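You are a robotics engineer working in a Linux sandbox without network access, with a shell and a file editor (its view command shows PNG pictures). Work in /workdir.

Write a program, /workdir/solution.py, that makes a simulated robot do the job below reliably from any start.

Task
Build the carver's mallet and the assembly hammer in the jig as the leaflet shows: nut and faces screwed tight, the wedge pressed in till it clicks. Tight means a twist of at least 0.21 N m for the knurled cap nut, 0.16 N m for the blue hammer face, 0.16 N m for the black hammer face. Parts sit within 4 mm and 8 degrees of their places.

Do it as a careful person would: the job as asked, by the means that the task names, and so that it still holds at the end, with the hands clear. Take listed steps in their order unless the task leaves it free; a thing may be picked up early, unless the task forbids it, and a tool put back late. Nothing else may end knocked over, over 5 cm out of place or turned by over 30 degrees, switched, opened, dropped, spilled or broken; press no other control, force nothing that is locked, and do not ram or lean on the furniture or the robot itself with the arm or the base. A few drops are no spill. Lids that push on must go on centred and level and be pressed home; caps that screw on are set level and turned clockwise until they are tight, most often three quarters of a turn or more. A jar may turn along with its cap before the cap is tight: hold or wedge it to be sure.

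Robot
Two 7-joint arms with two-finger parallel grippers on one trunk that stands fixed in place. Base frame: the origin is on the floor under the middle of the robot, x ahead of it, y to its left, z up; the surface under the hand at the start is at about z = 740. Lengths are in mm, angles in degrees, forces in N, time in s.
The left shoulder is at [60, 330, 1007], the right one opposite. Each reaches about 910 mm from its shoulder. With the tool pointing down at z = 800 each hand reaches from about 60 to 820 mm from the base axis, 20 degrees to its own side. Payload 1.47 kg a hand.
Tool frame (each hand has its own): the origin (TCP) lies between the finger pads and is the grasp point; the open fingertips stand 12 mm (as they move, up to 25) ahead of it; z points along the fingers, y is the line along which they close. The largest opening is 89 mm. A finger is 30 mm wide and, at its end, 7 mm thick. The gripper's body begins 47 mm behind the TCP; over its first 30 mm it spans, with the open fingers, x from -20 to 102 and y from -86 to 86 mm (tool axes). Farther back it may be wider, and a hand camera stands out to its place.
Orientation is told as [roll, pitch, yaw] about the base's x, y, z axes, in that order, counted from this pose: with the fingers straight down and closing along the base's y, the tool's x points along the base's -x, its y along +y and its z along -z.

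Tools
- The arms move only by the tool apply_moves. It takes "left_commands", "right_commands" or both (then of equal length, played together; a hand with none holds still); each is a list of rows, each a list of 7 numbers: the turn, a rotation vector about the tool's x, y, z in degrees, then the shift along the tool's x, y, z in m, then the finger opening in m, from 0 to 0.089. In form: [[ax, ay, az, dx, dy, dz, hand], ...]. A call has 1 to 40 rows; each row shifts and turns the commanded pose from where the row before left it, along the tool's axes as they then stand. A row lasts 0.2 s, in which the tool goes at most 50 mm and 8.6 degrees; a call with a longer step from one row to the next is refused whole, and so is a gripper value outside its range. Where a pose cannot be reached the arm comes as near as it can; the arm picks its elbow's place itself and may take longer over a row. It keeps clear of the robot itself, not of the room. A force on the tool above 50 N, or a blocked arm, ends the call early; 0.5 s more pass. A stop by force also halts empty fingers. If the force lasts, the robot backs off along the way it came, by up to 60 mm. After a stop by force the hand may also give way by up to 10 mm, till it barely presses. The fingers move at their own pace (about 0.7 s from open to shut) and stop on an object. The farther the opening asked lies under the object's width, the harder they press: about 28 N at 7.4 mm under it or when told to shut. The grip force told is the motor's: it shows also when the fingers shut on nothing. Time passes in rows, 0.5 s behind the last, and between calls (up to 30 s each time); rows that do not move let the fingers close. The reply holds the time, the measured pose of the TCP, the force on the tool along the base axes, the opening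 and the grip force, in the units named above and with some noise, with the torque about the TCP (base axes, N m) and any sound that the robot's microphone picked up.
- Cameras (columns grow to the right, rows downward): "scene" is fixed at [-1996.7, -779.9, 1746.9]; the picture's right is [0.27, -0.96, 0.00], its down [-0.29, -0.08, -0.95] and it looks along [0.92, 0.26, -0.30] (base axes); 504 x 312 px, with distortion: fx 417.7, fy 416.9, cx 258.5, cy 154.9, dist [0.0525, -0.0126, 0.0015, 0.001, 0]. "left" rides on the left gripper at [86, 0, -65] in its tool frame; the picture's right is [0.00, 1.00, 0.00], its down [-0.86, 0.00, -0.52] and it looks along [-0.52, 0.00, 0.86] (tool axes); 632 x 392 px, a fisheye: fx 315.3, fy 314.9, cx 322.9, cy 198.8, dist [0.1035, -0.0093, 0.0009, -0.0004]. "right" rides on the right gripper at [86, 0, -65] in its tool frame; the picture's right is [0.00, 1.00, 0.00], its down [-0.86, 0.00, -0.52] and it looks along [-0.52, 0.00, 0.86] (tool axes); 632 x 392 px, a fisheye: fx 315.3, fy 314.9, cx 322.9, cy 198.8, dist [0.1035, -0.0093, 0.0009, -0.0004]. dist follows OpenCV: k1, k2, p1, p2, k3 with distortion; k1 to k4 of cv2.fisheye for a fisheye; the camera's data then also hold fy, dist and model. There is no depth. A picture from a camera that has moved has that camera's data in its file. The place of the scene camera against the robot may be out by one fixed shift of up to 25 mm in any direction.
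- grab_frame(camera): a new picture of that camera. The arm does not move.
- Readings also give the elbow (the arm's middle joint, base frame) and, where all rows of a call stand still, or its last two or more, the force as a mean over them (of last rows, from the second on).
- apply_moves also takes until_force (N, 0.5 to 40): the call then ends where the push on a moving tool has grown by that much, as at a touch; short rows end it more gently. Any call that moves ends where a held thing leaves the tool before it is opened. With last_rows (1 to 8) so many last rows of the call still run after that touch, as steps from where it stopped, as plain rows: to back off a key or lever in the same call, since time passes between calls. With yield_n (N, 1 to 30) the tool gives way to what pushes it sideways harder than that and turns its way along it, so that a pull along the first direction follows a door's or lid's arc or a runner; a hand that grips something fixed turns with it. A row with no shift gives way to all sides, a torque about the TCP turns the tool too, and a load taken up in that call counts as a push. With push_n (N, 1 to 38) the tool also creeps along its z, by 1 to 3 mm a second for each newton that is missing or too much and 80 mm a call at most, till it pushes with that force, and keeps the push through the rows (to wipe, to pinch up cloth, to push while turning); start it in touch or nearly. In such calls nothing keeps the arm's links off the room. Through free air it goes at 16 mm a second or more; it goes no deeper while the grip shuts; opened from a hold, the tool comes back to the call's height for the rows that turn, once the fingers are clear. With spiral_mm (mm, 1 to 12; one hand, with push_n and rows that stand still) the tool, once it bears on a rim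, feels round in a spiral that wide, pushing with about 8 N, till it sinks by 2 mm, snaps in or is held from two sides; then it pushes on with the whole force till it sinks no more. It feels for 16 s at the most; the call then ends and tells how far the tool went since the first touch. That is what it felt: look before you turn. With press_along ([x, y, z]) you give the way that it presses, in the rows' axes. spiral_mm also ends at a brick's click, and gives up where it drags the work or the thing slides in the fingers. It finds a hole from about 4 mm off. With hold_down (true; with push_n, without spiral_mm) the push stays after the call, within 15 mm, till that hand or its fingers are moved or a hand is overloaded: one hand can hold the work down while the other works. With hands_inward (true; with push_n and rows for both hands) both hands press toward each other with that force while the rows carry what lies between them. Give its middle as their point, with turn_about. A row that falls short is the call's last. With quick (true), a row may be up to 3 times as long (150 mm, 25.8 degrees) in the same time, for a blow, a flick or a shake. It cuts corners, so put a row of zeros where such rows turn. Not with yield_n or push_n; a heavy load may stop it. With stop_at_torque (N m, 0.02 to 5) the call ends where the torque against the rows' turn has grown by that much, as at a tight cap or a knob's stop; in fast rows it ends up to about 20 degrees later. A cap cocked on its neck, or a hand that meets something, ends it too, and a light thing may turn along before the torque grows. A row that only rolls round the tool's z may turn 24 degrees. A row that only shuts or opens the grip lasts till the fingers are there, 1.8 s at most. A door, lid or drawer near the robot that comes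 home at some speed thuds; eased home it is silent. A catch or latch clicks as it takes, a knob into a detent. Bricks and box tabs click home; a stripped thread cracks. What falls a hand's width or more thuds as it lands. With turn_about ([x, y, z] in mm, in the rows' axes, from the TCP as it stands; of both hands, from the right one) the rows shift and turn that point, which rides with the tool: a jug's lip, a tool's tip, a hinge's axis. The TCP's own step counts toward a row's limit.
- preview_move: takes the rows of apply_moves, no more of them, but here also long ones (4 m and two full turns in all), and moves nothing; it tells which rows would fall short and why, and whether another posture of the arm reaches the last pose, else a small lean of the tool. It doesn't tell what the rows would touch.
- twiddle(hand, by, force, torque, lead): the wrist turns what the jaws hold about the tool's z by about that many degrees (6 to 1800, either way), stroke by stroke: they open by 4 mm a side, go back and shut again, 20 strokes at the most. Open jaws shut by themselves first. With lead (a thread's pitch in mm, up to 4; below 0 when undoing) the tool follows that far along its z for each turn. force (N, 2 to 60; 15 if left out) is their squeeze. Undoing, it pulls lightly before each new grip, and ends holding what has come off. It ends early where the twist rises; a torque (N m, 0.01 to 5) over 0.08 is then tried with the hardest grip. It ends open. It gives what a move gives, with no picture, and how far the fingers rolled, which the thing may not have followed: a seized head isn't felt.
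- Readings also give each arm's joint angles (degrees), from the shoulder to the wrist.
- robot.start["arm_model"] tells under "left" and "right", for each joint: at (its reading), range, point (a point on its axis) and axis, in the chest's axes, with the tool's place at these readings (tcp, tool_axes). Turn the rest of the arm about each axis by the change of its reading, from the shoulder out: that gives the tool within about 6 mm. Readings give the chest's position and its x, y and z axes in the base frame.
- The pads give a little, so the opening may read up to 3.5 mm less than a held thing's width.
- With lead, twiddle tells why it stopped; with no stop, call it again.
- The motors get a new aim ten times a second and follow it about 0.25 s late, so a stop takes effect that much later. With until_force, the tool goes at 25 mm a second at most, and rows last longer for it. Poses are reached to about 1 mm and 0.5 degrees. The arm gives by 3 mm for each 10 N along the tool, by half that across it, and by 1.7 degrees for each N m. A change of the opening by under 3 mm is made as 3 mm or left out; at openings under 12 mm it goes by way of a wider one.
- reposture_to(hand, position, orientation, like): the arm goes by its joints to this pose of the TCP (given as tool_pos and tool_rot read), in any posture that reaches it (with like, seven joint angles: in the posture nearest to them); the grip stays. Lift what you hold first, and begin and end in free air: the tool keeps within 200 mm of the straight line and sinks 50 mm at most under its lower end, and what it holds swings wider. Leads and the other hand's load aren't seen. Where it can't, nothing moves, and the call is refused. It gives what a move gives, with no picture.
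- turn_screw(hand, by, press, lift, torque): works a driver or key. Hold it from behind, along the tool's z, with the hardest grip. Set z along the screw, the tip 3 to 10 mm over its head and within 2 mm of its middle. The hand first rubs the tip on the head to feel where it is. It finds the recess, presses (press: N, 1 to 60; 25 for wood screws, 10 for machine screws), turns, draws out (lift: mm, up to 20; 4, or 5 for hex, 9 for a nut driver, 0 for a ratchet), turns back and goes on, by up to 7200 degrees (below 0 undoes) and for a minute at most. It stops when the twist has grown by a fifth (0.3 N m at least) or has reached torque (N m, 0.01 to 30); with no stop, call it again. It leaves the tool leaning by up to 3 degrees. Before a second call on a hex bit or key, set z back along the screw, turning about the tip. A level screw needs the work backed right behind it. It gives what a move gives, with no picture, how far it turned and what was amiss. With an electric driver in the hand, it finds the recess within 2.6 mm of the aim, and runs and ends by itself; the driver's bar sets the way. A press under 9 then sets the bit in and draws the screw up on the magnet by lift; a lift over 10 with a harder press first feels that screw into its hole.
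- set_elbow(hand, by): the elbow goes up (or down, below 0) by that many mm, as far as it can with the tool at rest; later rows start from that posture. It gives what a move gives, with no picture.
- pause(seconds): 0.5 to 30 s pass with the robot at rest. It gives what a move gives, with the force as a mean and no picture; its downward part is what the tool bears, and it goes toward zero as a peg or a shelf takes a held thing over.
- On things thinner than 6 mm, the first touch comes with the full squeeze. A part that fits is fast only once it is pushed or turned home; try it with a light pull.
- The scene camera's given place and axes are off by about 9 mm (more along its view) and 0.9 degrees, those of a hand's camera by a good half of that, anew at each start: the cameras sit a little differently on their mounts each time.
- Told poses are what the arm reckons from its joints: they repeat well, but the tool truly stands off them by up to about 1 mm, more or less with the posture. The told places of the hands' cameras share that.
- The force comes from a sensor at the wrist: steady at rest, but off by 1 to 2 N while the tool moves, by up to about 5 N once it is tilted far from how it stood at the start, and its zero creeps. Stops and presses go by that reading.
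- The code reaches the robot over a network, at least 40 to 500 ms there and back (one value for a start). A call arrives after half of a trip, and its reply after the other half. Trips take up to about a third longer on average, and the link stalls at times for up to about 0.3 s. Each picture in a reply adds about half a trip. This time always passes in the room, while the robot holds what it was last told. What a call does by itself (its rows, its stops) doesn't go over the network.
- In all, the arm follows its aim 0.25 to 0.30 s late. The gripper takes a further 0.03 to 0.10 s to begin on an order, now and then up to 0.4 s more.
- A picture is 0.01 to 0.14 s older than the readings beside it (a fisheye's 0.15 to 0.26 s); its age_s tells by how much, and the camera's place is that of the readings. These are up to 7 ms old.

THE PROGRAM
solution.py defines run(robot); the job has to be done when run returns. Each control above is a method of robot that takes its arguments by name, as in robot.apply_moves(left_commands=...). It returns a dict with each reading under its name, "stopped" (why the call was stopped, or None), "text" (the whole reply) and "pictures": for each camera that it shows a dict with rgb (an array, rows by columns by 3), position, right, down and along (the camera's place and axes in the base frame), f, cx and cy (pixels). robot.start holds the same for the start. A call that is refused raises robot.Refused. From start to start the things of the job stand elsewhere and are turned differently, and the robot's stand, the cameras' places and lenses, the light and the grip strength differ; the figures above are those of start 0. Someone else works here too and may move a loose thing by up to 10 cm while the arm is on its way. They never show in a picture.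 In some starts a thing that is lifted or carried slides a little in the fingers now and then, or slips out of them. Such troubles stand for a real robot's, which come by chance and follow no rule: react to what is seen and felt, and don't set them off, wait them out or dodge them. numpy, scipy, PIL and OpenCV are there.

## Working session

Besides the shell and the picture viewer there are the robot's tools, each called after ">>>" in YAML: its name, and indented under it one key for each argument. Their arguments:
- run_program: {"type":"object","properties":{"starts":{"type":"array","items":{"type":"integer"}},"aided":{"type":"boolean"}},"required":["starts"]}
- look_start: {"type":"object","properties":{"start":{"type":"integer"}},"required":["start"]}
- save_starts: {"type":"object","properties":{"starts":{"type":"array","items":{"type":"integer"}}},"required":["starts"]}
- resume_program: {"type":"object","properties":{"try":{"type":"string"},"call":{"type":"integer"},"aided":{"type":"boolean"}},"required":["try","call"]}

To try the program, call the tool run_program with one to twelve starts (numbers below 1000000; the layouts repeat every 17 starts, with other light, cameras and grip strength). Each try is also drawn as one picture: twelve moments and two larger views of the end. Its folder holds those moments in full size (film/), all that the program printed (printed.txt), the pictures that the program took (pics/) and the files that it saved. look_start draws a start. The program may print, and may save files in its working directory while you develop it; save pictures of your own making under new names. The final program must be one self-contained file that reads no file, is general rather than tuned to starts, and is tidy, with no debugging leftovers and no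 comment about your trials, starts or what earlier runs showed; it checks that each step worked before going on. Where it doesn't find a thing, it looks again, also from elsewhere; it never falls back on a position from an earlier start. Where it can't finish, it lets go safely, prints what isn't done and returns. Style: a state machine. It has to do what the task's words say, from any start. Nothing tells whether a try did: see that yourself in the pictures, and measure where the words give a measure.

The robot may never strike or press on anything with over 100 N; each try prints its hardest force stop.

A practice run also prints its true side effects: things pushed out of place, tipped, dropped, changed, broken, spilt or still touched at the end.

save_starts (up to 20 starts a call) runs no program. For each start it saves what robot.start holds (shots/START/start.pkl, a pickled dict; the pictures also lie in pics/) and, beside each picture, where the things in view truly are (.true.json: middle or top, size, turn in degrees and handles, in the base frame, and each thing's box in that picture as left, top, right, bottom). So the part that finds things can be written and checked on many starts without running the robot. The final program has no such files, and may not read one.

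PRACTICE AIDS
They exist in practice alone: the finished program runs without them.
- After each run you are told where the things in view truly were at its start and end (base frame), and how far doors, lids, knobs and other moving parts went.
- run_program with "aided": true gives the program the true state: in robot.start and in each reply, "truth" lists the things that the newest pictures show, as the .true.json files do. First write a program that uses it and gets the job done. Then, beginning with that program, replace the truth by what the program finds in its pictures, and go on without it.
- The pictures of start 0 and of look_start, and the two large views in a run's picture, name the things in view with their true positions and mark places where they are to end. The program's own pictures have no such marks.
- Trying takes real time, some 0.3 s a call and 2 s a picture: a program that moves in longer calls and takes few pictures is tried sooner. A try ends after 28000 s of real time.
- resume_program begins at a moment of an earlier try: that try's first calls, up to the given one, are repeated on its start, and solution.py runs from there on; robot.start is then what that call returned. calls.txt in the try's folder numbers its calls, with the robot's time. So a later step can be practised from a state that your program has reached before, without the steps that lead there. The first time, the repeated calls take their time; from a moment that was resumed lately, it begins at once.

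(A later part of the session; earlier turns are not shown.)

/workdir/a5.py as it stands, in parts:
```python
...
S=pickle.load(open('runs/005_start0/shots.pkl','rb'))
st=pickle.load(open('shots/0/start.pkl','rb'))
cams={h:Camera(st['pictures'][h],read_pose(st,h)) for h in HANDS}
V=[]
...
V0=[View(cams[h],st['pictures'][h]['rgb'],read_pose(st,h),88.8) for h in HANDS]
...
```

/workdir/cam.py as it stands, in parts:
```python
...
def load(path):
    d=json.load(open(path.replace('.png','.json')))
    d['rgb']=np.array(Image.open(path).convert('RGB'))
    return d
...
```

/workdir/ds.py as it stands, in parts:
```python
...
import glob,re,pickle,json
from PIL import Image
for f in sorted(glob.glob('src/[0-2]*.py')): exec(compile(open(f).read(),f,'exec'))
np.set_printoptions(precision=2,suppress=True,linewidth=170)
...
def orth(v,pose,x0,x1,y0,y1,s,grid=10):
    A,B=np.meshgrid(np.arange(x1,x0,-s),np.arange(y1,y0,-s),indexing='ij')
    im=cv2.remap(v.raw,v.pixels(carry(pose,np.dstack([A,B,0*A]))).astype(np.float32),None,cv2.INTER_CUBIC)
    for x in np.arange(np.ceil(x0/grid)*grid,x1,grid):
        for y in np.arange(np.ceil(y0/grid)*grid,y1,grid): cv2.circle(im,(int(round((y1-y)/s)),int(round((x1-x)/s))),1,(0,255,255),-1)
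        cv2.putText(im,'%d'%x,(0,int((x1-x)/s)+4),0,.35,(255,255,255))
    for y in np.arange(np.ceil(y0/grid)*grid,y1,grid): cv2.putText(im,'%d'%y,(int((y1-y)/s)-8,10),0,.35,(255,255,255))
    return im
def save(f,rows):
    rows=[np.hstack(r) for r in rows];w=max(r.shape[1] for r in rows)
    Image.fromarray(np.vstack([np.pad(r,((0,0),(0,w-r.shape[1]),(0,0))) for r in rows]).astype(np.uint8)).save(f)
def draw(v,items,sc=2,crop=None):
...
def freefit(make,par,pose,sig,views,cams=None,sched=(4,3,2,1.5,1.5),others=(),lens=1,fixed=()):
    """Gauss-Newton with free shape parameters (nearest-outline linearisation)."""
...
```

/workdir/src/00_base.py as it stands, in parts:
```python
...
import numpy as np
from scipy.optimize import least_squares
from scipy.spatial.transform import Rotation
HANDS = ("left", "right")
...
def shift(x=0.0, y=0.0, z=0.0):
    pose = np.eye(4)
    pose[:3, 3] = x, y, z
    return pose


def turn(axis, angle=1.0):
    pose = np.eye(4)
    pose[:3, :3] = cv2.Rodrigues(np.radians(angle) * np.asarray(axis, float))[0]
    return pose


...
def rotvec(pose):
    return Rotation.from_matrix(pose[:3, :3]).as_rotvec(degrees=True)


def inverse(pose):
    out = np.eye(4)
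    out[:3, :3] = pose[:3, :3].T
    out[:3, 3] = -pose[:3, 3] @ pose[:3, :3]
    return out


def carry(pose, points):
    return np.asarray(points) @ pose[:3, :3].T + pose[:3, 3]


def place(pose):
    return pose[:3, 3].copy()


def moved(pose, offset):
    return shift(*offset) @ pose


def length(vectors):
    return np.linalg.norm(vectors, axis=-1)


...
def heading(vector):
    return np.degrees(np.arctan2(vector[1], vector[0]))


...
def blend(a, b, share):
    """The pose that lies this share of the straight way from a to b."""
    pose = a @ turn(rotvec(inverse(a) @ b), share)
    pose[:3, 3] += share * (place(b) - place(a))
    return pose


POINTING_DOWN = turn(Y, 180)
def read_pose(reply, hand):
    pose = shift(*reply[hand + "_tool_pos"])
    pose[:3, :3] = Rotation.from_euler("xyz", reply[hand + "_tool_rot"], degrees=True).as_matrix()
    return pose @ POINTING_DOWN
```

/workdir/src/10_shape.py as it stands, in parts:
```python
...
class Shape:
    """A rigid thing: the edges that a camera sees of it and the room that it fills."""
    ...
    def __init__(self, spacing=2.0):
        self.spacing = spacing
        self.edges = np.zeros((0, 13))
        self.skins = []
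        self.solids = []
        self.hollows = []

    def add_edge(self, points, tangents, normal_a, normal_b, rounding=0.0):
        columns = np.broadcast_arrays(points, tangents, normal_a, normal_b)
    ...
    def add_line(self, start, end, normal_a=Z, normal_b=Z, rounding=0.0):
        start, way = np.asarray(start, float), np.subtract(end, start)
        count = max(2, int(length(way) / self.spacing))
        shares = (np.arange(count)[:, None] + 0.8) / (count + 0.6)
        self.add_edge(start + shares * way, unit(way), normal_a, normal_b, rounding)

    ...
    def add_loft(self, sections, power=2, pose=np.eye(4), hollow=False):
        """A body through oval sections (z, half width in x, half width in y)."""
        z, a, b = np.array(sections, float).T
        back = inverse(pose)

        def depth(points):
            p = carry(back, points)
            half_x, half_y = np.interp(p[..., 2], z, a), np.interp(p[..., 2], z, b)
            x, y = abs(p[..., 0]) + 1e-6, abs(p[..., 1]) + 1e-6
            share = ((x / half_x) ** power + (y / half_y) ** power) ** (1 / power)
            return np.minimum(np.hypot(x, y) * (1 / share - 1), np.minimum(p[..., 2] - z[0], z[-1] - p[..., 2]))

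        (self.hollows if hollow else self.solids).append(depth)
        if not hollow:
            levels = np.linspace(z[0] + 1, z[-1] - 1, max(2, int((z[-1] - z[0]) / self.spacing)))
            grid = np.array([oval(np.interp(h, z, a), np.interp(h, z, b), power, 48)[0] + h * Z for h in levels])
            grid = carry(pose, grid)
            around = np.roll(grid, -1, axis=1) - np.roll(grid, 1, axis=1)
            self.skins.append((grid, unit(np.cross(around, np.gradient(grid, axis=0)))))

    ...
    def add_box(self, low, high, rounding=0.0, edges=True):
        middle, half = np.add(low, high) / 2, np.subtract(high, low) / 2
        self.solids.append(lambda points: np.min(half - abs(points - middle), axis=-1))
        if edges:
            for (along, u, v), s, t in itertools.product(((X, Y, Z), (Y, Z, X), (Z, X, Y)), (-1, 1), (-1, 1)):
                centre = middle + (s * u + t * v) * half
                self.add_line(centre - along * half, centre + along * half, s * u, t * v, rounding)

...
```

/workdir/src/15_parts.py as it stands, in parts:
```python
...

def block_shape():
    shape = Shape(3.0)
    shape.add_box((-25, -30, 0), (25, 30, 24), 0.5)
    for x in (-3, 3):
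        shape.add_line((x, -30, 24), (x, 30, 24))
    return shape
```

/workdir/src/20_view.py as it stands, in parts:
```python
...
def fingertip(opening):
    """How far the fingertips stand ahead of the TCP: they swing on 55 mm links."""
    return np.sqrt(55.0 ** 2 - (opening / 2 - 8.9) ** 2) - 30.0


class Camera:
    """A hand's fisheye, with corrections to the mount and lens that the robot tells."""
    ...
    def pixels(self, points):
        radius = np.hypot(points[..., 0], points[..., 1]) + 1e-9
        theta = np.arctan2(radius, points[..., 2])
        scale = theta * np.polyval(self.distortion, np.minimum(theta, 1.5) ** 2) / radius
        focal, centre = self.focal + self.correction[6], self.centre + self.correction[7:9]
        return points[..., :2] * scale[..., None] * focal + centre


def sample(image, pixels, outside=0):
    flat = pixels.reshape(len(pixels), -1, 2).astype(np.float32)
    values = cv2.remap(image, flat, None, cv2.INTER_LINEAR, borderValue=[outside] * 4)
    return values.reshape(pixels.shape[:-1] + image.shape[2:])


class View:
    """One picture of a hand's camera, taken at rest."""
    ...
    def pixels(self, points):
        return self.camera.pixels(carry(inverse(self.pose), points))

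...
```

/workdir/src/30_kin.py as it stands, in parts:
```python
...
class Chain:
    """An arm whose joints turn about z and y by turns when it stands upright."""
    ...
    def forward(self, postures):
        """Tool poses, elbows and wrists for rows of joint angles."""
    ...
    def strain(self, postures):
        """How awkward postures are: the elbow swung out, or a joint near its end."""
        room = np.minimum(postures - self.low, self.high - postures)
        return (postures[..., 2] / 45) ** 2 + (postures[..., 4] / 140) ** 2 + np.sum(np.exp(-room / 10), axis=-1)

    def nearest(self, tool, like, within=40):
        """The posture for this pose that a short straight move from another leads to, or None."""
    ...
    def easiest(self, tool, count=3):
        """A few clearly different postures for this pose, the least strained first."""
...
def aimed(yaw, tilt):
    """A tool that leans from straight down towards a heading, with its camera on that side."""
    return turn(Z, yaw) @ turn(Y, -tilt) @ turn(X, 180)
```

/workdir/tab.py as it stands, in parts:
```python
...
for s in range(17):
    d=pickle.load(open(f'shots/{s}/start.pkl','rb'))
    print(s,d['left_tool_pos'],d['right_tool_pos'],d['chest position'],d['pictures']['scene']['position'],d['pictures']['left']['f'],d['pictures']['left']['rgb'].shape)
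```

```bash
cd /workdir && cat > a7.py <<'EOF'
__name__='x'
exec(open('a5.py').read())
C=pickle.load(open('cal5.pkl','rb'))
for h in HANDS: cams[h].correction=C[h][0]
def tri(obs,p0):
    r=least_squares(lambda p:np.concatenate([v.pixels(p[None])[0]-px for v,px in obs]),p0);return r.x,abs(r.fun).max()
f=lambda x,y:np.array([631-x%632,391-y%392.])
a=tri([(V[10],f(210,124)),(V[11],f(695,56)),(V[12],f(292,520)),(V[13],f(790,526))],[720,130,745.]);print(a)
b=tri([(V[10],f(543,163)),(V[11],f(1047,184)),(V[12],f(605,515))],[770,560,745.]);print(b,length(a[0]-b[0]))
def mk(w,h):
    s=Shape(6.);s.add_box((0,-w,0),(1,w,h));s.edges=s.edges[s.edges[:,0]<.01];return s
lv=V[10:14]+V0+V[:4]
for lean in (25,35,45):
  po=shift(*(a[0]+b[0])/2)@turn(Z,heading(b[0]-a[0])-90)@turn(Y,lean)
  par,po=freefit(mk,dict(w=218,h=320),po,(3,3,3,1,10,2),lv,sched=(12,10,8,5,3,2,2));print(np.degrees(np.arccos(po[2,2])))
for v,h in zip(V0,HANDS):v.raw=st['pictures'][h]['rgb']
def mb(x,y,z,s):
    sh=Shape(2.);sh.add_box((-x,-y,0),(x,y,z),.5)
    for k in(-s,s):sh.add_line((k,-y,z),(k,y,z))
    return sh
bv=[V[24],V0[1]]+V[14:24]
pb,pob=freefit(mb,dict(x=25,y=30,z=24,s=3),shift(468.5,-350,740.3),(3,3,0,0,0,5),bv,sched=(8,5,3,2,2))
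save('v/a.png',[[draw(v,[(mk(**par),po),(mb(**pb),pob)],1)[::-1,::-1] for v in r] for r in ([V[10],V[12]],[V0[1],V[24]])]+[[V[25].raw,V[26].raw]])
EOF
python3 a7.py
```

```text
(array([723.85, 140.42, 746.42]), np.float64(1.0041844643744753))
(array([768.96, 556.17, 751.  ]), np.float64(0.9739736408398585)) 418.2164570394864
n 10 med 0.34 sup 0.816 [747.5  348.89 744.47] [ 0.86 -0.1  -0.5 ] [ 0.49 -0.05  0.87] {'w': 211.04, 'h': 320.0}
29.67130554706069
n 10 med 0.278 sup 0.823 [747.46 348.85 744.59] [ 0.86 -0.1  -0.5 ] [ 0.49 -0.05  0.87] {'w': 211.07, 'h': 317.41}
29.81636991372617
n 10 med 0.408 sup 0.633 [747.89 350.73 743.97] [ 0.76 -0.08 -0.64] [ 0.64 -0.07  0.77] {'w': 216.24, 'h': 300.54}
39.80232700416233
n 3 med 0.508 sup 0.763 [ 468.68 -349.51  740.3 ] [1. 0. 0.] [-0. -0.  1.] {'x': 24.77, 'y': 29.72, 'z': 25.71, 's': 3.05}
```

View /workdir/v/a.png

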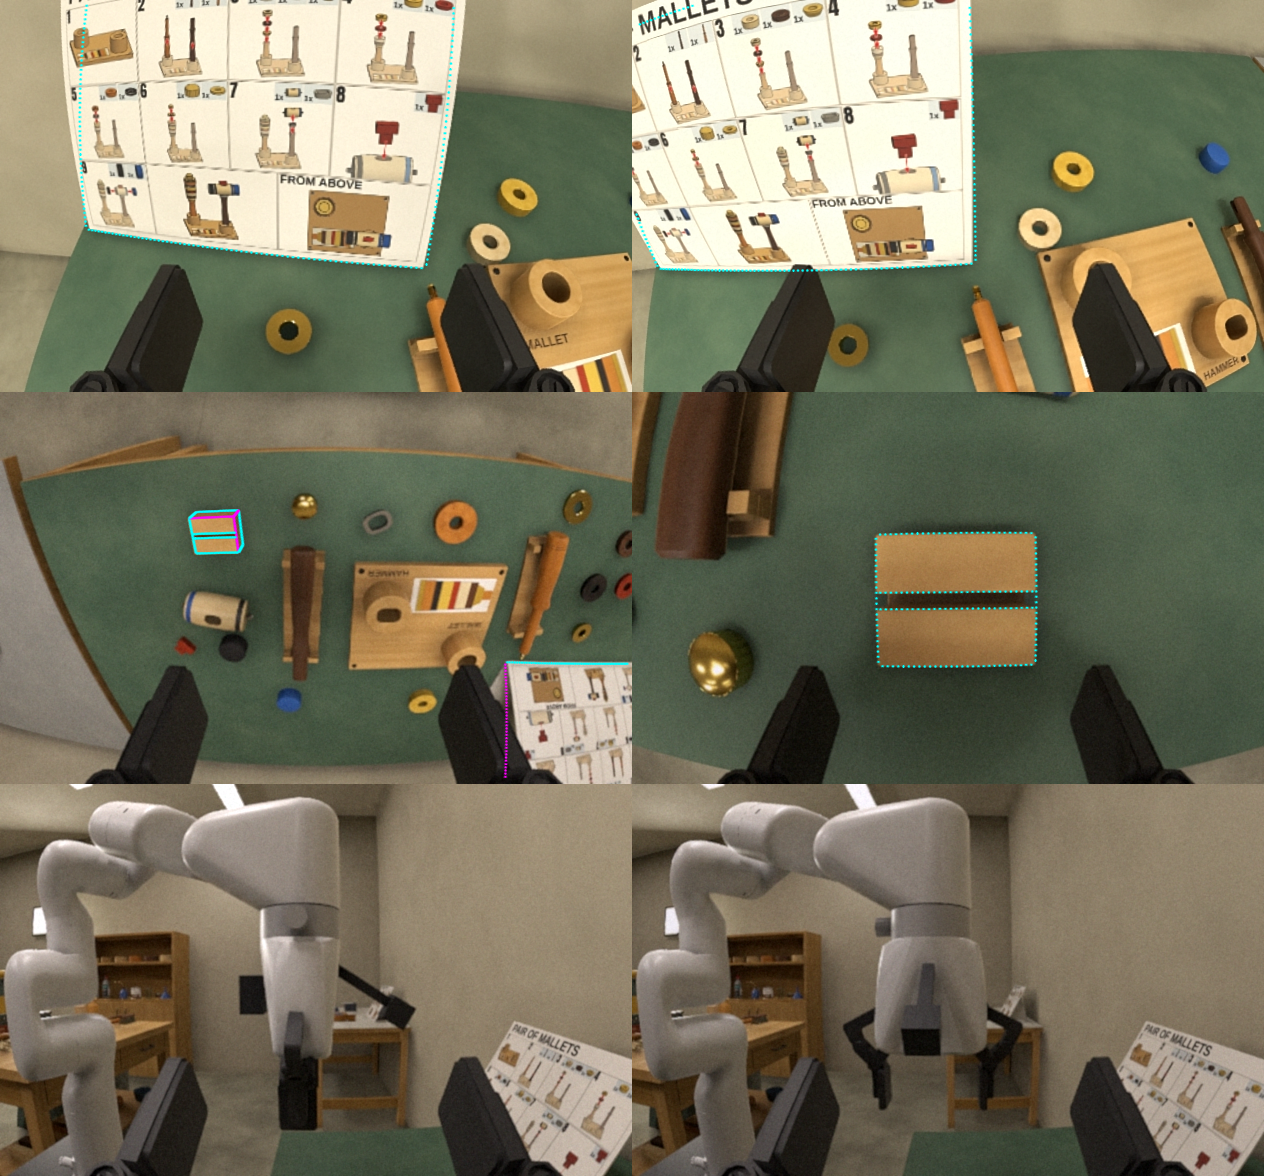

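```bash
cd /workdir && cat > a8.py <<'EOF'
__name__='x'
exec(open('a5.py').read())
exec(open('src/30_kin.py').read())
C=pickle.load(open('cal5.pkl','rb'))
for h in HANDS: cams[h].correction=C[h][0]
ims=[]
ch=Chain(st,'left');print(ch.shoulder,ch.upper,ch.fore,ch.hand,ch.tool_axes,ch.low,ch.high)
for i,ax in((25,X),(26,Y)):
    T=read_pose(S[i][2],'left');P=np.eye(4);P[:3,0]=-Z;P[:3,1]=ax;P[:3,2]=np.cross(-Z,ax)
    t,e,w=ch.forward(S[i][2]['left_joint angles']);print(carry(inverse(T),e),carry(inverse(T),w),place(inverse(T)@V[i].pose))
    ims.append(orth(V[i],T@P,-40,420,-380 if i==25 else -140,140,.6,20))
save('v/a.png',[ims])
EOF
python3 a8.py
```

```text
[  59.97  329.82 1007.1 ] [ 52.48   0.06 293.03] [-77.49  -0.06 342.59] [-75.87  -0.07 246.85] [[-1.  0.  0.]
 [-0. -1. -0.]
 [ 0. -0.  1.]] [-130.  -70. -110.   34. -168.  -75. -168.] [130.  95. 110. 152. 168. 135. 168.]
[[-391.58 -158.42 -303.7 ]] [[ -70.32  -28.42 -246.54]] [  19.67  297.83 -118.33]
[[-161.82  390.04 -305.16]] [[ -28.59   70.31 -246.9 ]] [ 298.63  -19.03 -118.36]
```

View /workdir/v/a.png

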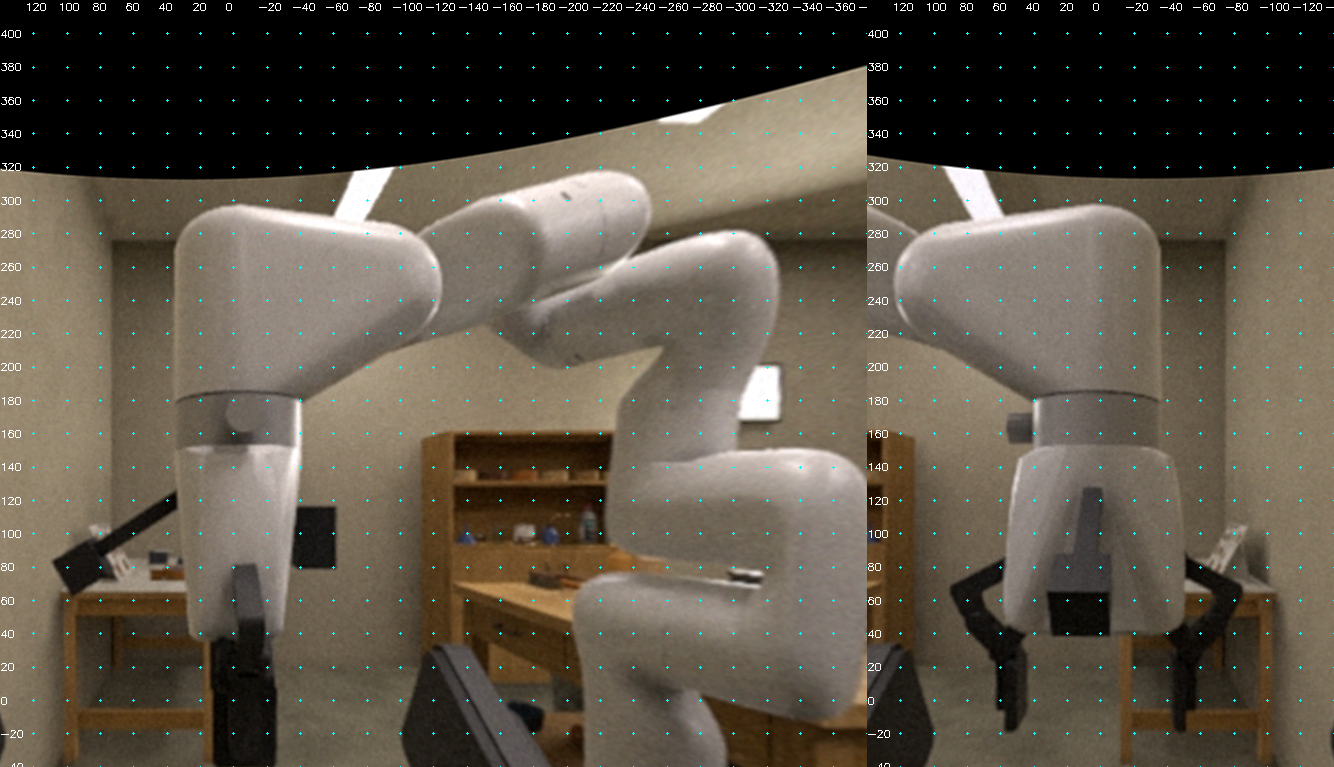

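>>> save_starts:
  starts: [17,18,19,20,21,22,23,24,25,26,27,28,29,30,31,32,33]

```text
shots/17: start.pkl, pics/000_scene.true.json, pics/000_right.true.json, pics/000_left.true.json
shots/18: start.pkl, pics/000_scene.true.json, pics/000_right.true.json, pics/000_left.true.json
shots/19: start.pkl, pics/000_scene.true.json, pics/000_right.true.json, pics/000_left.true.json
shots/20: start.pkl, pics/000_scene.true.json, pics/000_right.true.json, pics/000_left.true.json
shots/21: start.pkl, pics/000_scene.true.json, pics/000_right.true.json, pics/000_left.true.json
shots/22: start.pkl, pics/000_scene.true.json, pics/000_right.true.json, pics/000_left.true.json
shots/23: start.pkl, pics/000_scene.true.json, pics/000_right.true.json, pics/000_left.true.json
shots/24: start.pkl, pics/000_scene.true.json, pics/000_right.true.json, pics/000_left.true.json
shots/25: start.pkl, pics/000_scene.true.json, pics/000_right.true.json, pics/000_left.true.json
shots/26: start.pkl, pics/000_scene.true.json, pics/000_right.true.json, pics/000_left.true.json
shots/27: start.pkl, pics/000_scene.true.json, pics/000_right.true.json, pics/000_left.true.json
shots/28: start.pkl, pics/000_scene.true.json, pics/000_right.true.json, pics/000_left.true.json
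shots/29: start.pkl, pics/000_scene.true.json, pics/000_right.true.json, pics/000_left.true.json
shots/30: start.pkl, pics/000_scene.true.json, pics/000_right.true.json, pics/000_left.true.json
shots/31: start.pkl, pics/000_scene.true.json, pics/000_right.true.json, pics/000_left.true.json
shots/32: start.pkl, pics/000_scene.true.json, pics/000_right.true.json, pics/000_left.true.json
shots/33: start.pkl, pics/000_scene.true.json, pics/000_right.true.json, pics/000_left.true.json
```

```bash
cd /workdir && cat > a9.py <<'EOF'
exec(open('ds.py').read())
A,B=np.meshgrid(np.arange(1000,200,-4.),np.arange(720,-720,-4.),indexing='ij')
P=np.dstack([A,B,0*A+745])
ims=[]
for s in range(17,34):
    st=pickle.load(open(f'shots/{s}/start.pkl','rb'));o=[]
    for h in HANDS:
        v=View(Camera(st['pictures'][h],read_pose(st,h)),st['pictures'][h]['rgb'],read_pose(st,h),88.8)
        o.append(sample(v.rgb,v.pixels(P)))
    im=np.where((B>-20)[...,None],*o).astype(np.uint8);cv2.putText(im,str(s),(3,12),0,.45,(255,255,0));ims.append(im)
ims+=[ims[0]*0]*3
save('v/a.png',[ims[i:i+4] for i in range(0,20,4)])
EOF
python3 a9.py
```

```text
(no output)
```

View /workdir/v/a.png

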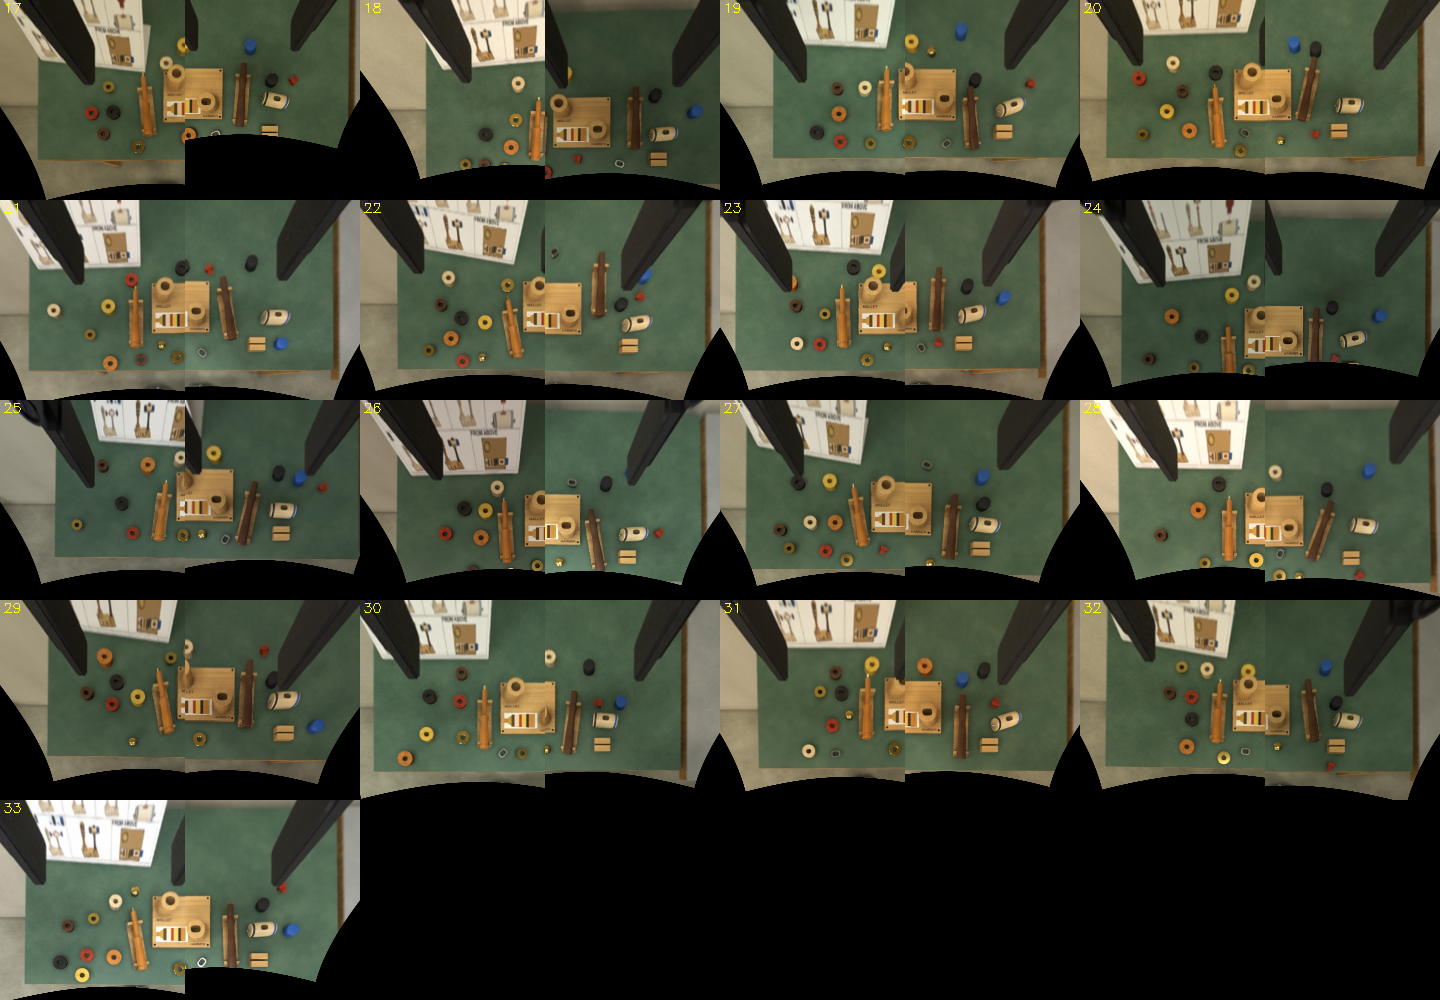

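```bash
cd /workdir && python3 - <<'EOF'
s=open('src/10_shape.py').read()
s=s.replace("""        self.hollows = []
""","""        self.hollows = []
        self.bulk = []
""")
s=s.replace("""        if not hollow:
            levels""","""        if not hollow:
            half = max(a), max(b), (z[-1] - z[0]) / 2
            self.bulk.append((pose @ shift(z=z[0] + half[2]), half, min(half[:2])))
            levels""")
s=s.replace("""        if edges:
""","""        self.bulk.append((shift(*middle), half, 0.0))
        if edges:
""")
open('src/10_shape.py','w').write(s)
s=open('src/15_parts.py').read()
i=s.index('def block_shape')
s=s[:i]+'''def block_shape():
    shape = Shape(3.0)
    shape.add_box((-25, -30, 0), (25, 30, 25), 0.5)
    for x in (-3, 3):
        shape.add_line((x, -30, 25), (x, 30, 25))
    return shape


def leaflet_shape():
    """A board that leans back over its prop; its z runs up the printed side."""
    shape = Shape(8.0)
    shape.add_box((0, -214, 0), (2, 214, 305))
    shape.edges = shape.edges[shape.edges[:, 0] < 0.01]
    shape.add_box((0, -214, 0), (110, 214, 260), edges=False)
    return shape


def rest_shape():
    """The wooden rest under a handle, from the table under the handle's butt, along x."""
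    shape = Shape()
    shape.add_box((10, -27, 0), (205, 27, 10), edges=False)
    for start, end in ((18, 36), (173, 200)):
        shape.add_box((start, -26, 0), (end, 26, 28), edges=False)
    return shape


'''
open('src/15_parts.py','w').write(s)
EOF
cat > src/40_room.py <<'EOF'
# --------------------------------------------------------------- clearance
# The robot is a cloud of balls (x, y, z, radius), the room a set of boxes with rounded corners.

BODY_BALLS = np.array([
    (0, -30, -67, 24), (0, 0, -69, 24), (0, 30, -67, 24), (0, -22, -95, 32), (0, 22, -95, 32),
    (0, -14, -130, 39), (0, 14, -130, 39), (0, 0, -170, 43), (0, 0, -210, 46), (0, 0, -255, 50),
    (0, 44, -165, 15), (-44, 0, -98, 28), (92, 0, -78, 23), (70, 0, -98, 12), (50, 0, -112, 12)], float)


def hand_balls(opening):
    """The fingers, the gripper's body, its camera and the wrist, in the tool's frame."""
    finger = np.array([(-11, 3.5, -4, 4), (0, 3.5, -4, 4), (11, 3.5, -4, 4), (-10, 5, -14, 5), (10, 5, -14, 5),
                       (-9, 6, -27, 7), (9, 6, -27, 7), (-6, 9, -43, 11), (6, 9, -43, 11),
                       (0, 16, -58, 15), (0, 30, -75, 13)]) + (0, opening / 2, fingertip(opening), 0)
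    return np.r_[finger, finger * (1, -1, 1, 1), BODY_BALLS]


def carry_balls(poses, balls):
    """The balls as they lie in each of the poses."""
    poses = np.reshape(poses, (-1, 4, 4))
    centres = balls[:, :3] @ poses[:, :3, :3].transpose(0, 2, 1) + poses[:, None, :3, 3]
    return np.dstack([centres, np.tile(balls[:, 3], (len(poses), 1))])


def link_balls(starts, ends, radius, count):
    shares = np.linspace(0, 1, count)[:, None]
    centres = starts[:, None] * (1 - shares) + ends[:, None] * shares
    return np.dstack([centres, np.full(centres.shape[:2], radius)])


def shape_balls(shape, pose):
    """Balls that roughly cover a carried thing."""
    balls = []
    for centre, half, _ in shape.bulk:
        radius = min(half)
        steps = [np.linspace(radius - h, h - radius, int(np.ceil(h / max(radius, 12))) + (h > radius)) for h in half]
        balls += [(*carry(pose @ centre, point), radius) for point in itertools.product(*steps)]
    return np.array(balls)


class Room:
    """The table and the (shape, pose) things on it."""

    def __init__(self, table, things):
        self.table = table
        bulk = [(inverse(pose @ centre), half, rounding)
                for shape, pose in things for centre, half, rounding in shape.bulk]
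        self.backs, self.halves, self.roundings = (np.array(column) for column in zip(*bulk))

    def gaps(self, balls):
        """How far each ball is from the nearest thing."""
        local = np.tensordot(balls[..., :3], self.backs[:, :3, :3], (-1, -1)) + self.backs[:, :3, 3]
        x, y, z = np.moveaxis(abs(local) - self.halves, -1, 0)

        def beyond(a, b):
            return np.hypot(np.maximum(a, 0), np.maximum(b, 0)) + np.minimum(np.maximum(a, b), 0)

        sideways = beyond(x + self.roundings, y + self.roundings) - self.roundings
        return np.min(beyond(sideways, z), axis=-1) - balls[..., 3]

    def heights(self, balls):
        return balls[..., 2] - balls[..., 3] - self.table

    def clearance(self, balls):
        return np.min(np.minimum(self.gaps(balls), self.heights(balls)), axis=-1)


EOF
cat > src/50_arm.py <<'EOF'
# -------------------------------------------------------------------- arms

class Setback(Exception):
    """A step did not work out; the job looks at what there is and goes on from there."""


class Link:
    """The robot and its newest readings."""

    def __init__(self, robot):
        self.robot, self.reply = robot, robot.start

    def call(self, control, **arguments):
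        try:
            self.reply = getattr(self.robot, control)(**arguments)
        except self.robot.Refused as refusal:
            raise Setback(f"{control} was refused: {refusal}") from None
        return self.reply


class Arm:
    """One arm with its gripper and camera. Its poses are freed of the arm's own small offset."""

    WIDE_OPEN = 88.0
    TRAVEL_MARGIN = 22.0

    def __init__(self, link, hand):
        self.link, self.hand = link, hand
        self.side = 1 if hand == "left" else -1
        self.chain = Chain(link.reply, hand)
        self.camera = Camera(link.reply["pictures"][hand], read_pose(link.reply, hand))
        self.home = self.chain.easiest(shift(330, 520 * self.side, 1100) @ aimed(35 * self.side, 0))[0]
        self.offset = np.zeros(3)
        self.asked = self.WIDE_OPEN
        self.other = None
        self.load = None
        self.load_pose = None

    def reading(self, name):
        return np.array(self.link.reply[f"{self.hand}_{name}"], float)

    @property
    def pose(self):
        return moved(read_pose(self.link.reply, self.hand), -self.offset)

    @property
    def posture(self):
        return self.reading("joint angles")

    @property
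    def opening(self):
        return float(self.reading("opening"))

    def look(self):
        self.link.call("pause", seconds=0.5)
        picture = self.link.robot.grab_frame(camera=self.hand)["pictures"][self.hand]
        return View(self.camera, picture["rgb"], self.pose, self.opening)

    # ---- straight moves

    def play(self, steps, **options):
        """Sends steps of the tool as rows; returns the reply of the last call."""
        rows = [[*rotvec(step).tolist(), *(place(step) / 1000).tolist(), self.asked / 1000] for step in steps]
        for first in range(0, len(rows), 40):
            reply = self.link.call("apply_moves", **{self.hand + "_commands": rows[first:first + 40]}, **options)
            if reply["stopped"]:
                break
        return reply

    def glide(self, *goals, speed=120.0, **options):
        """Goes straight through the poses."""
        poses = [self.pose]
        for goal in goals:
            start = poses[-1]
            way = inverse(start) @ goal
            count = int(max(length(place(way)) / (0.2 * speed), length(rotvec(way)) / 7)) + 1
            poses += [blend(start, goal, (k + 1) / count) for k in range(count)]
        return self.play([inverse(a) @ b for a, b in itertools.pairwise(poses)], **options)

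    def grip(self, opening):
        self.asked = float(np.clip(opening, 0, self.WIDE_OPEN))
        return self.play([np.eye(4)])

    # ---- planning

    def arm_balls(self, postures):
        tools, elbows, wrists = self.chain.forward(postures)
        flanges = tools[:, :3, 3] - 215 * tools[:, :3, 2]
        return np.hstack([link_balls(flanges, wrists, 50, 3), link_balls(wrists, elbows, 66, 8),
                          link_balls(elbows, 0 * elbows + self.chain.shoulder, 70, 4)])

    def balls(self, postures):
        hand = hand_balls(self.opening)
        if self.load:
            hand = np.r_[hand, shape_balls(self.load.shape, self.load_pose)]
        return np.hstack([carry_balls(self.chain.forward(postures)[0], hand), self.arm_balls(postures)])

    def route(self, poses, opening, room):
        """The cost and the postures of straight moves through the poses, or None if they are blocked."""
        hand = carry_balls(poses, hand_balls(opening))
        gap = np.min(room.gaps(hand))
        if gap < 1.0 or np.min(room.heights(hand)) < 0:
            return None
        for last in self.chain.easiest(poses[-1]):
            postures = [last]
            for pose in poses[-2::-1]:
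                postures.insert(0, self.chain.nearest(pose, postures[0]))
                if postures[0] is None:
                    break
            else:
                postures = np.array(postures)
                if np.min(room.clearance(self.arm_balls(postures))) > 10:
                    return np.max(self.chain.strain(postures)) + 2 * np.exp(-gap / 5), postures
        return None

    def hop_is_clear(self, start, end, room, margins):
        """Whether the straight way between two postures keeps the margins asked for at its ends."""
        shares = np.linspace(0, 1, int(length(end - start) / 3) + 2)
        postures = start + shares[:, None] * (end - start)
        track = self.chain.forward(postures)[0][:, :3, 3]
        astray = length(track - track[0] - shares[:, None] * (track[-1] - track[0]))
        if np.max(astray) > 170 or np.min(track[:, 2]) < np.min(track[[0, -1], 2]) - 35:
            return False
        balls = self.balls(postures)
        needed = np.minimum(margins[0] + 0.2 * length(track - track[0]), margins[1] + 0.2 * length(track - track[-1]))
        if np.any(room.clearance(balls) < np.minimum(needed, self.TRAVEL_MARGIN)):
            return False
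        theirs = self.other.balls(self.other.posture)[0]
        apart = np.min(length(balls[:, :, None, :3] - theirs[:, :3]) - balls[:, :, None, 3] - theirs[:, 3], axis=(1, 2))
        return np.min(apart) > min(self.TRAVEL_MARGIN, apart[0] - 3, apart[-1] - 3)

    def way_to(self, goal, room):
        """Postures that lead to the goal by clear hops."""
        ends = np.array([self.posture, goal])
        margins = room.clearance(self.balls(ends)) - 3
        stops = [*ends, self.home]
        for posture, pose in zip(ends, self.chain.forward(ends)[0]):
            for back, rise in ((60, 0), (140, 0), (0, 80), (60, 160), (60, room.table + 350 - pose[2, 3])):
                stops.append(self.chain.nearest(moved(pose @ shift(z=-back), rise * Z), posture, 90))
        random = np.random.default_rng(0)
        stops = [stop for stop in stops if stop is not None]
        for extra in (0, 20, 50):
            scattered = random.dirichlet([0.3] * len(stops), extra) @ stops + random.normal(0, 20, (extra, 7))
            nodes = np.r_[stops, np.clip(scattered, self.chain.low, self.chain.high)]
            needed = np.r_[margins, np.full(len(nodes) - 2, self.TRAVEL_MARGIN)]
            free = room.clearance(self.balls(nodes)) > needed
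            nodes, needed = nodes[free], needed[free]
            times = 60 + np.max(abs(nodes[:, None] - nodes), axis=-1)
            while True:
                after = shortest_path(times, indices=1, return_predecessors=True)[1]
                if after[0] < 0:
                    break
                way, at = [], 0
                while at != 1 and self.hop_is_clear(nodes[at], nodes[after[at]], room, needed[[at, after[at]]]):
                    at = after[at]
                    way.append(nodes[at])
                if at == 1:
                    return way
                times[at, after[at]] = times[after[at], at] = np.inf
        raise Setback(f"the {self.hand} arm finds no clear way")

    def travel(self, goal, room):
        """Goes by the joints to a posture; returns whether it got there without a stop."""
        for posture in self.way_to(goal, room):
            pose = moved(self.chain.forward(posture)[0][0], self.offset) @ POINTING_DOWN
            angles = Rotation.from_matrix(pose[:3, :3]).as_euler("xyz", degrees=True)
            reply = self.link.call("reposture_to", hand=self.hand, position=place(pose).tolist(),
                                   orientation=angles.tolist(), like=posture.tolist())
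            if reply["stopped"]:
                raise Setback(f"the {self.hand} arm was stopped on its way: {reply['stopped']}")

    def facing(self, point, distance, yaw, tilt):
        """The pose of the tool in which its camera looks at a point."""
        pose = aimed(yaw, tilt)
        return moved(pose, point - carry(pose @ self.camera.mount, distance * Z))


EOF
sed -i 's/^from scipy.optimize import least_squares/from scipy.sparse.csgraph import shortest_path/' src/00_base.py
sed -i 's/^from PIL import Image/from PIL import Image\nfrom scipy.optimize import least_squares/; s#src/\[0-2\]\*#src/[0-8]*#' ds.py
cat > e4.py <<'EOF'
import pickle
def run(robot):
    link=Link(robot);arms=[Arm(link,h) for h in HANDS];arms[0].other,arms[1].other=arms[::-1]
    sh=Shape();sh.add_box((200,-700,0),(1000,700,70),edges=False);sh.add_box((680,0,0),(1000,700,280),edges=False)
    room=Room(740,[(sh,shift(z=740))]);shots=[]
    def look(a):
        link.call('pause',seconds=.5);g=robot.grab_frame(camera=a.hand);shots.append((a.hand,g['pictures'][a.hand]['rgb'],a.pose,a.opening,g['truth']))
    for a in arms:a.travel(a.home,room)
    for a in arms:
        for x,y,t in((440,420,10),(600,420,45),(600,130,45),(440,130,10)):
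            r=a.route([shift(x,y*a.side,1040)@aimed(0,t)],88,room)
            if r is None:print('no route',a.hand,x,y);continue
            a.travel(r[1][0],room);look(a);print(a.hand,r[1][0].round(),a.posture,link.reply['time'])
        if a.side>0:a.travel(a.home,room)
    pickle.dump((robot.start,shots),open('shots.pkl','wb'))
EOF
cat > mock.py <<'EOF'
# kinematic stand-in for the robot, to catch slips of the pen before a run
class Mock:
    class Refused(Exception):pass
    def __init__(s,n):
        s.start=pickle.load(open(f'shots/{n}/start.pkl','rb'));s.r=dict(s.start);s.ch={h:Chain(s.start,h) for h in HANDS};s.r['stopped']=None;s.r['text']=''
    def out(s,dt):s.r['time']+=dt;return dict(s.r)
    def pause(s,seconds):return s.out(seconds)
    def grab_frame(s,camera):return {'pictures':s.start['pictures'],'truth':[]}
    def reposture_to(s,hand,position,orientation,like):
        dt=1+abs(np.array(like)-s.r[hand+'_joint angles']).max()/50
        s.r[hand+'_tool_pos']=position;s.r[hand+'_tool_rot']=orientation;s.r[hand+'_joint angles']=like;return s.out(dt)
EOF
cat > t.py <<'EOF'
exec(open('ds.py').read());exec(open('mock.py').read());exec(open('e4.py').read())
import time,os
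for n in range(17):
    t=time.time();m=Mock(n)
    import io,contextlib
    with contextlib.redirect_stdout(io.StringIO()) as o: run(m)
    print(o.getvalue() if n==0 else '',n,round(m.r['time'],1),round(time.time()-t,2))
os.remove('shots.pkl')
EOF
python3 t.py
```

```text
left [-15. -25.   1. 132.   3.  64. -16.] [-15.47 -24.98   0.64 131.71   3.15  63.62 -16.  ] 9.796415297137491
left [-10. -10.   2. 135.  31.  12. -36.] [-10.1  -10.07   1.9  135.18  30.97  11.8  -36.  ] 12.332827787853125
left [ 26.  -4.  -4. 126. -46.  21.  60.] [ 25.78  -3.9   -4.05 125.8  -46.47  21.47  60.  ] 15.752827787853125
left [ 29. -17.   1. 124.  -5.  64.  32.] [ 28.91 -16.51   1.11 124.32  -5.21  63.6   32.  ] 18.095460782226144
right [-15. -25.   1. 132.   3.  64. -16.] [-15.47 -25.07   0.69 131.8    3.17  63.61 -16.  ] 22.32860192271805
right [ -5. -10.  -3. 135.  28.  11. -34.] [ -5.09 -10.18  -3.07 135.49  28.32  11.31 -34.  ] 24.87462109546869
right [ 25.  -4.  -3. 126. -46.  21.  60.] [ 24.84  -3.91  -3.08 125.84 -46.45  21.43  60.  ] 28.25462109546869
right [ 29. -17.   1. 124.  -5.  64.  32.] [ 28.82 -16.54   1.26 124.36  -5.18  63.58  32.  ] 30.597657792753566
 0 30.6 0.16
 1 30.5 0.15
 2 30.5 0.15
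 3 30.5 0.15
 4 30.4 0.15
 5 30.7 0.15
 6 30.7 0.16
 7 30.6 0.16
 8 30.3 0.15
 9 30.6 0.16
 10 30.8 0.15
 11 30.3 0.16
 12 30.6 0.17
 13 30.3 0.15
 14 30.6 0.15
 15 30.6 0.15
 16 30.3 0.16
```

```bash
cd /workdir && cat src/*.py e4.py > solution.py
```

```text
(no output)
```

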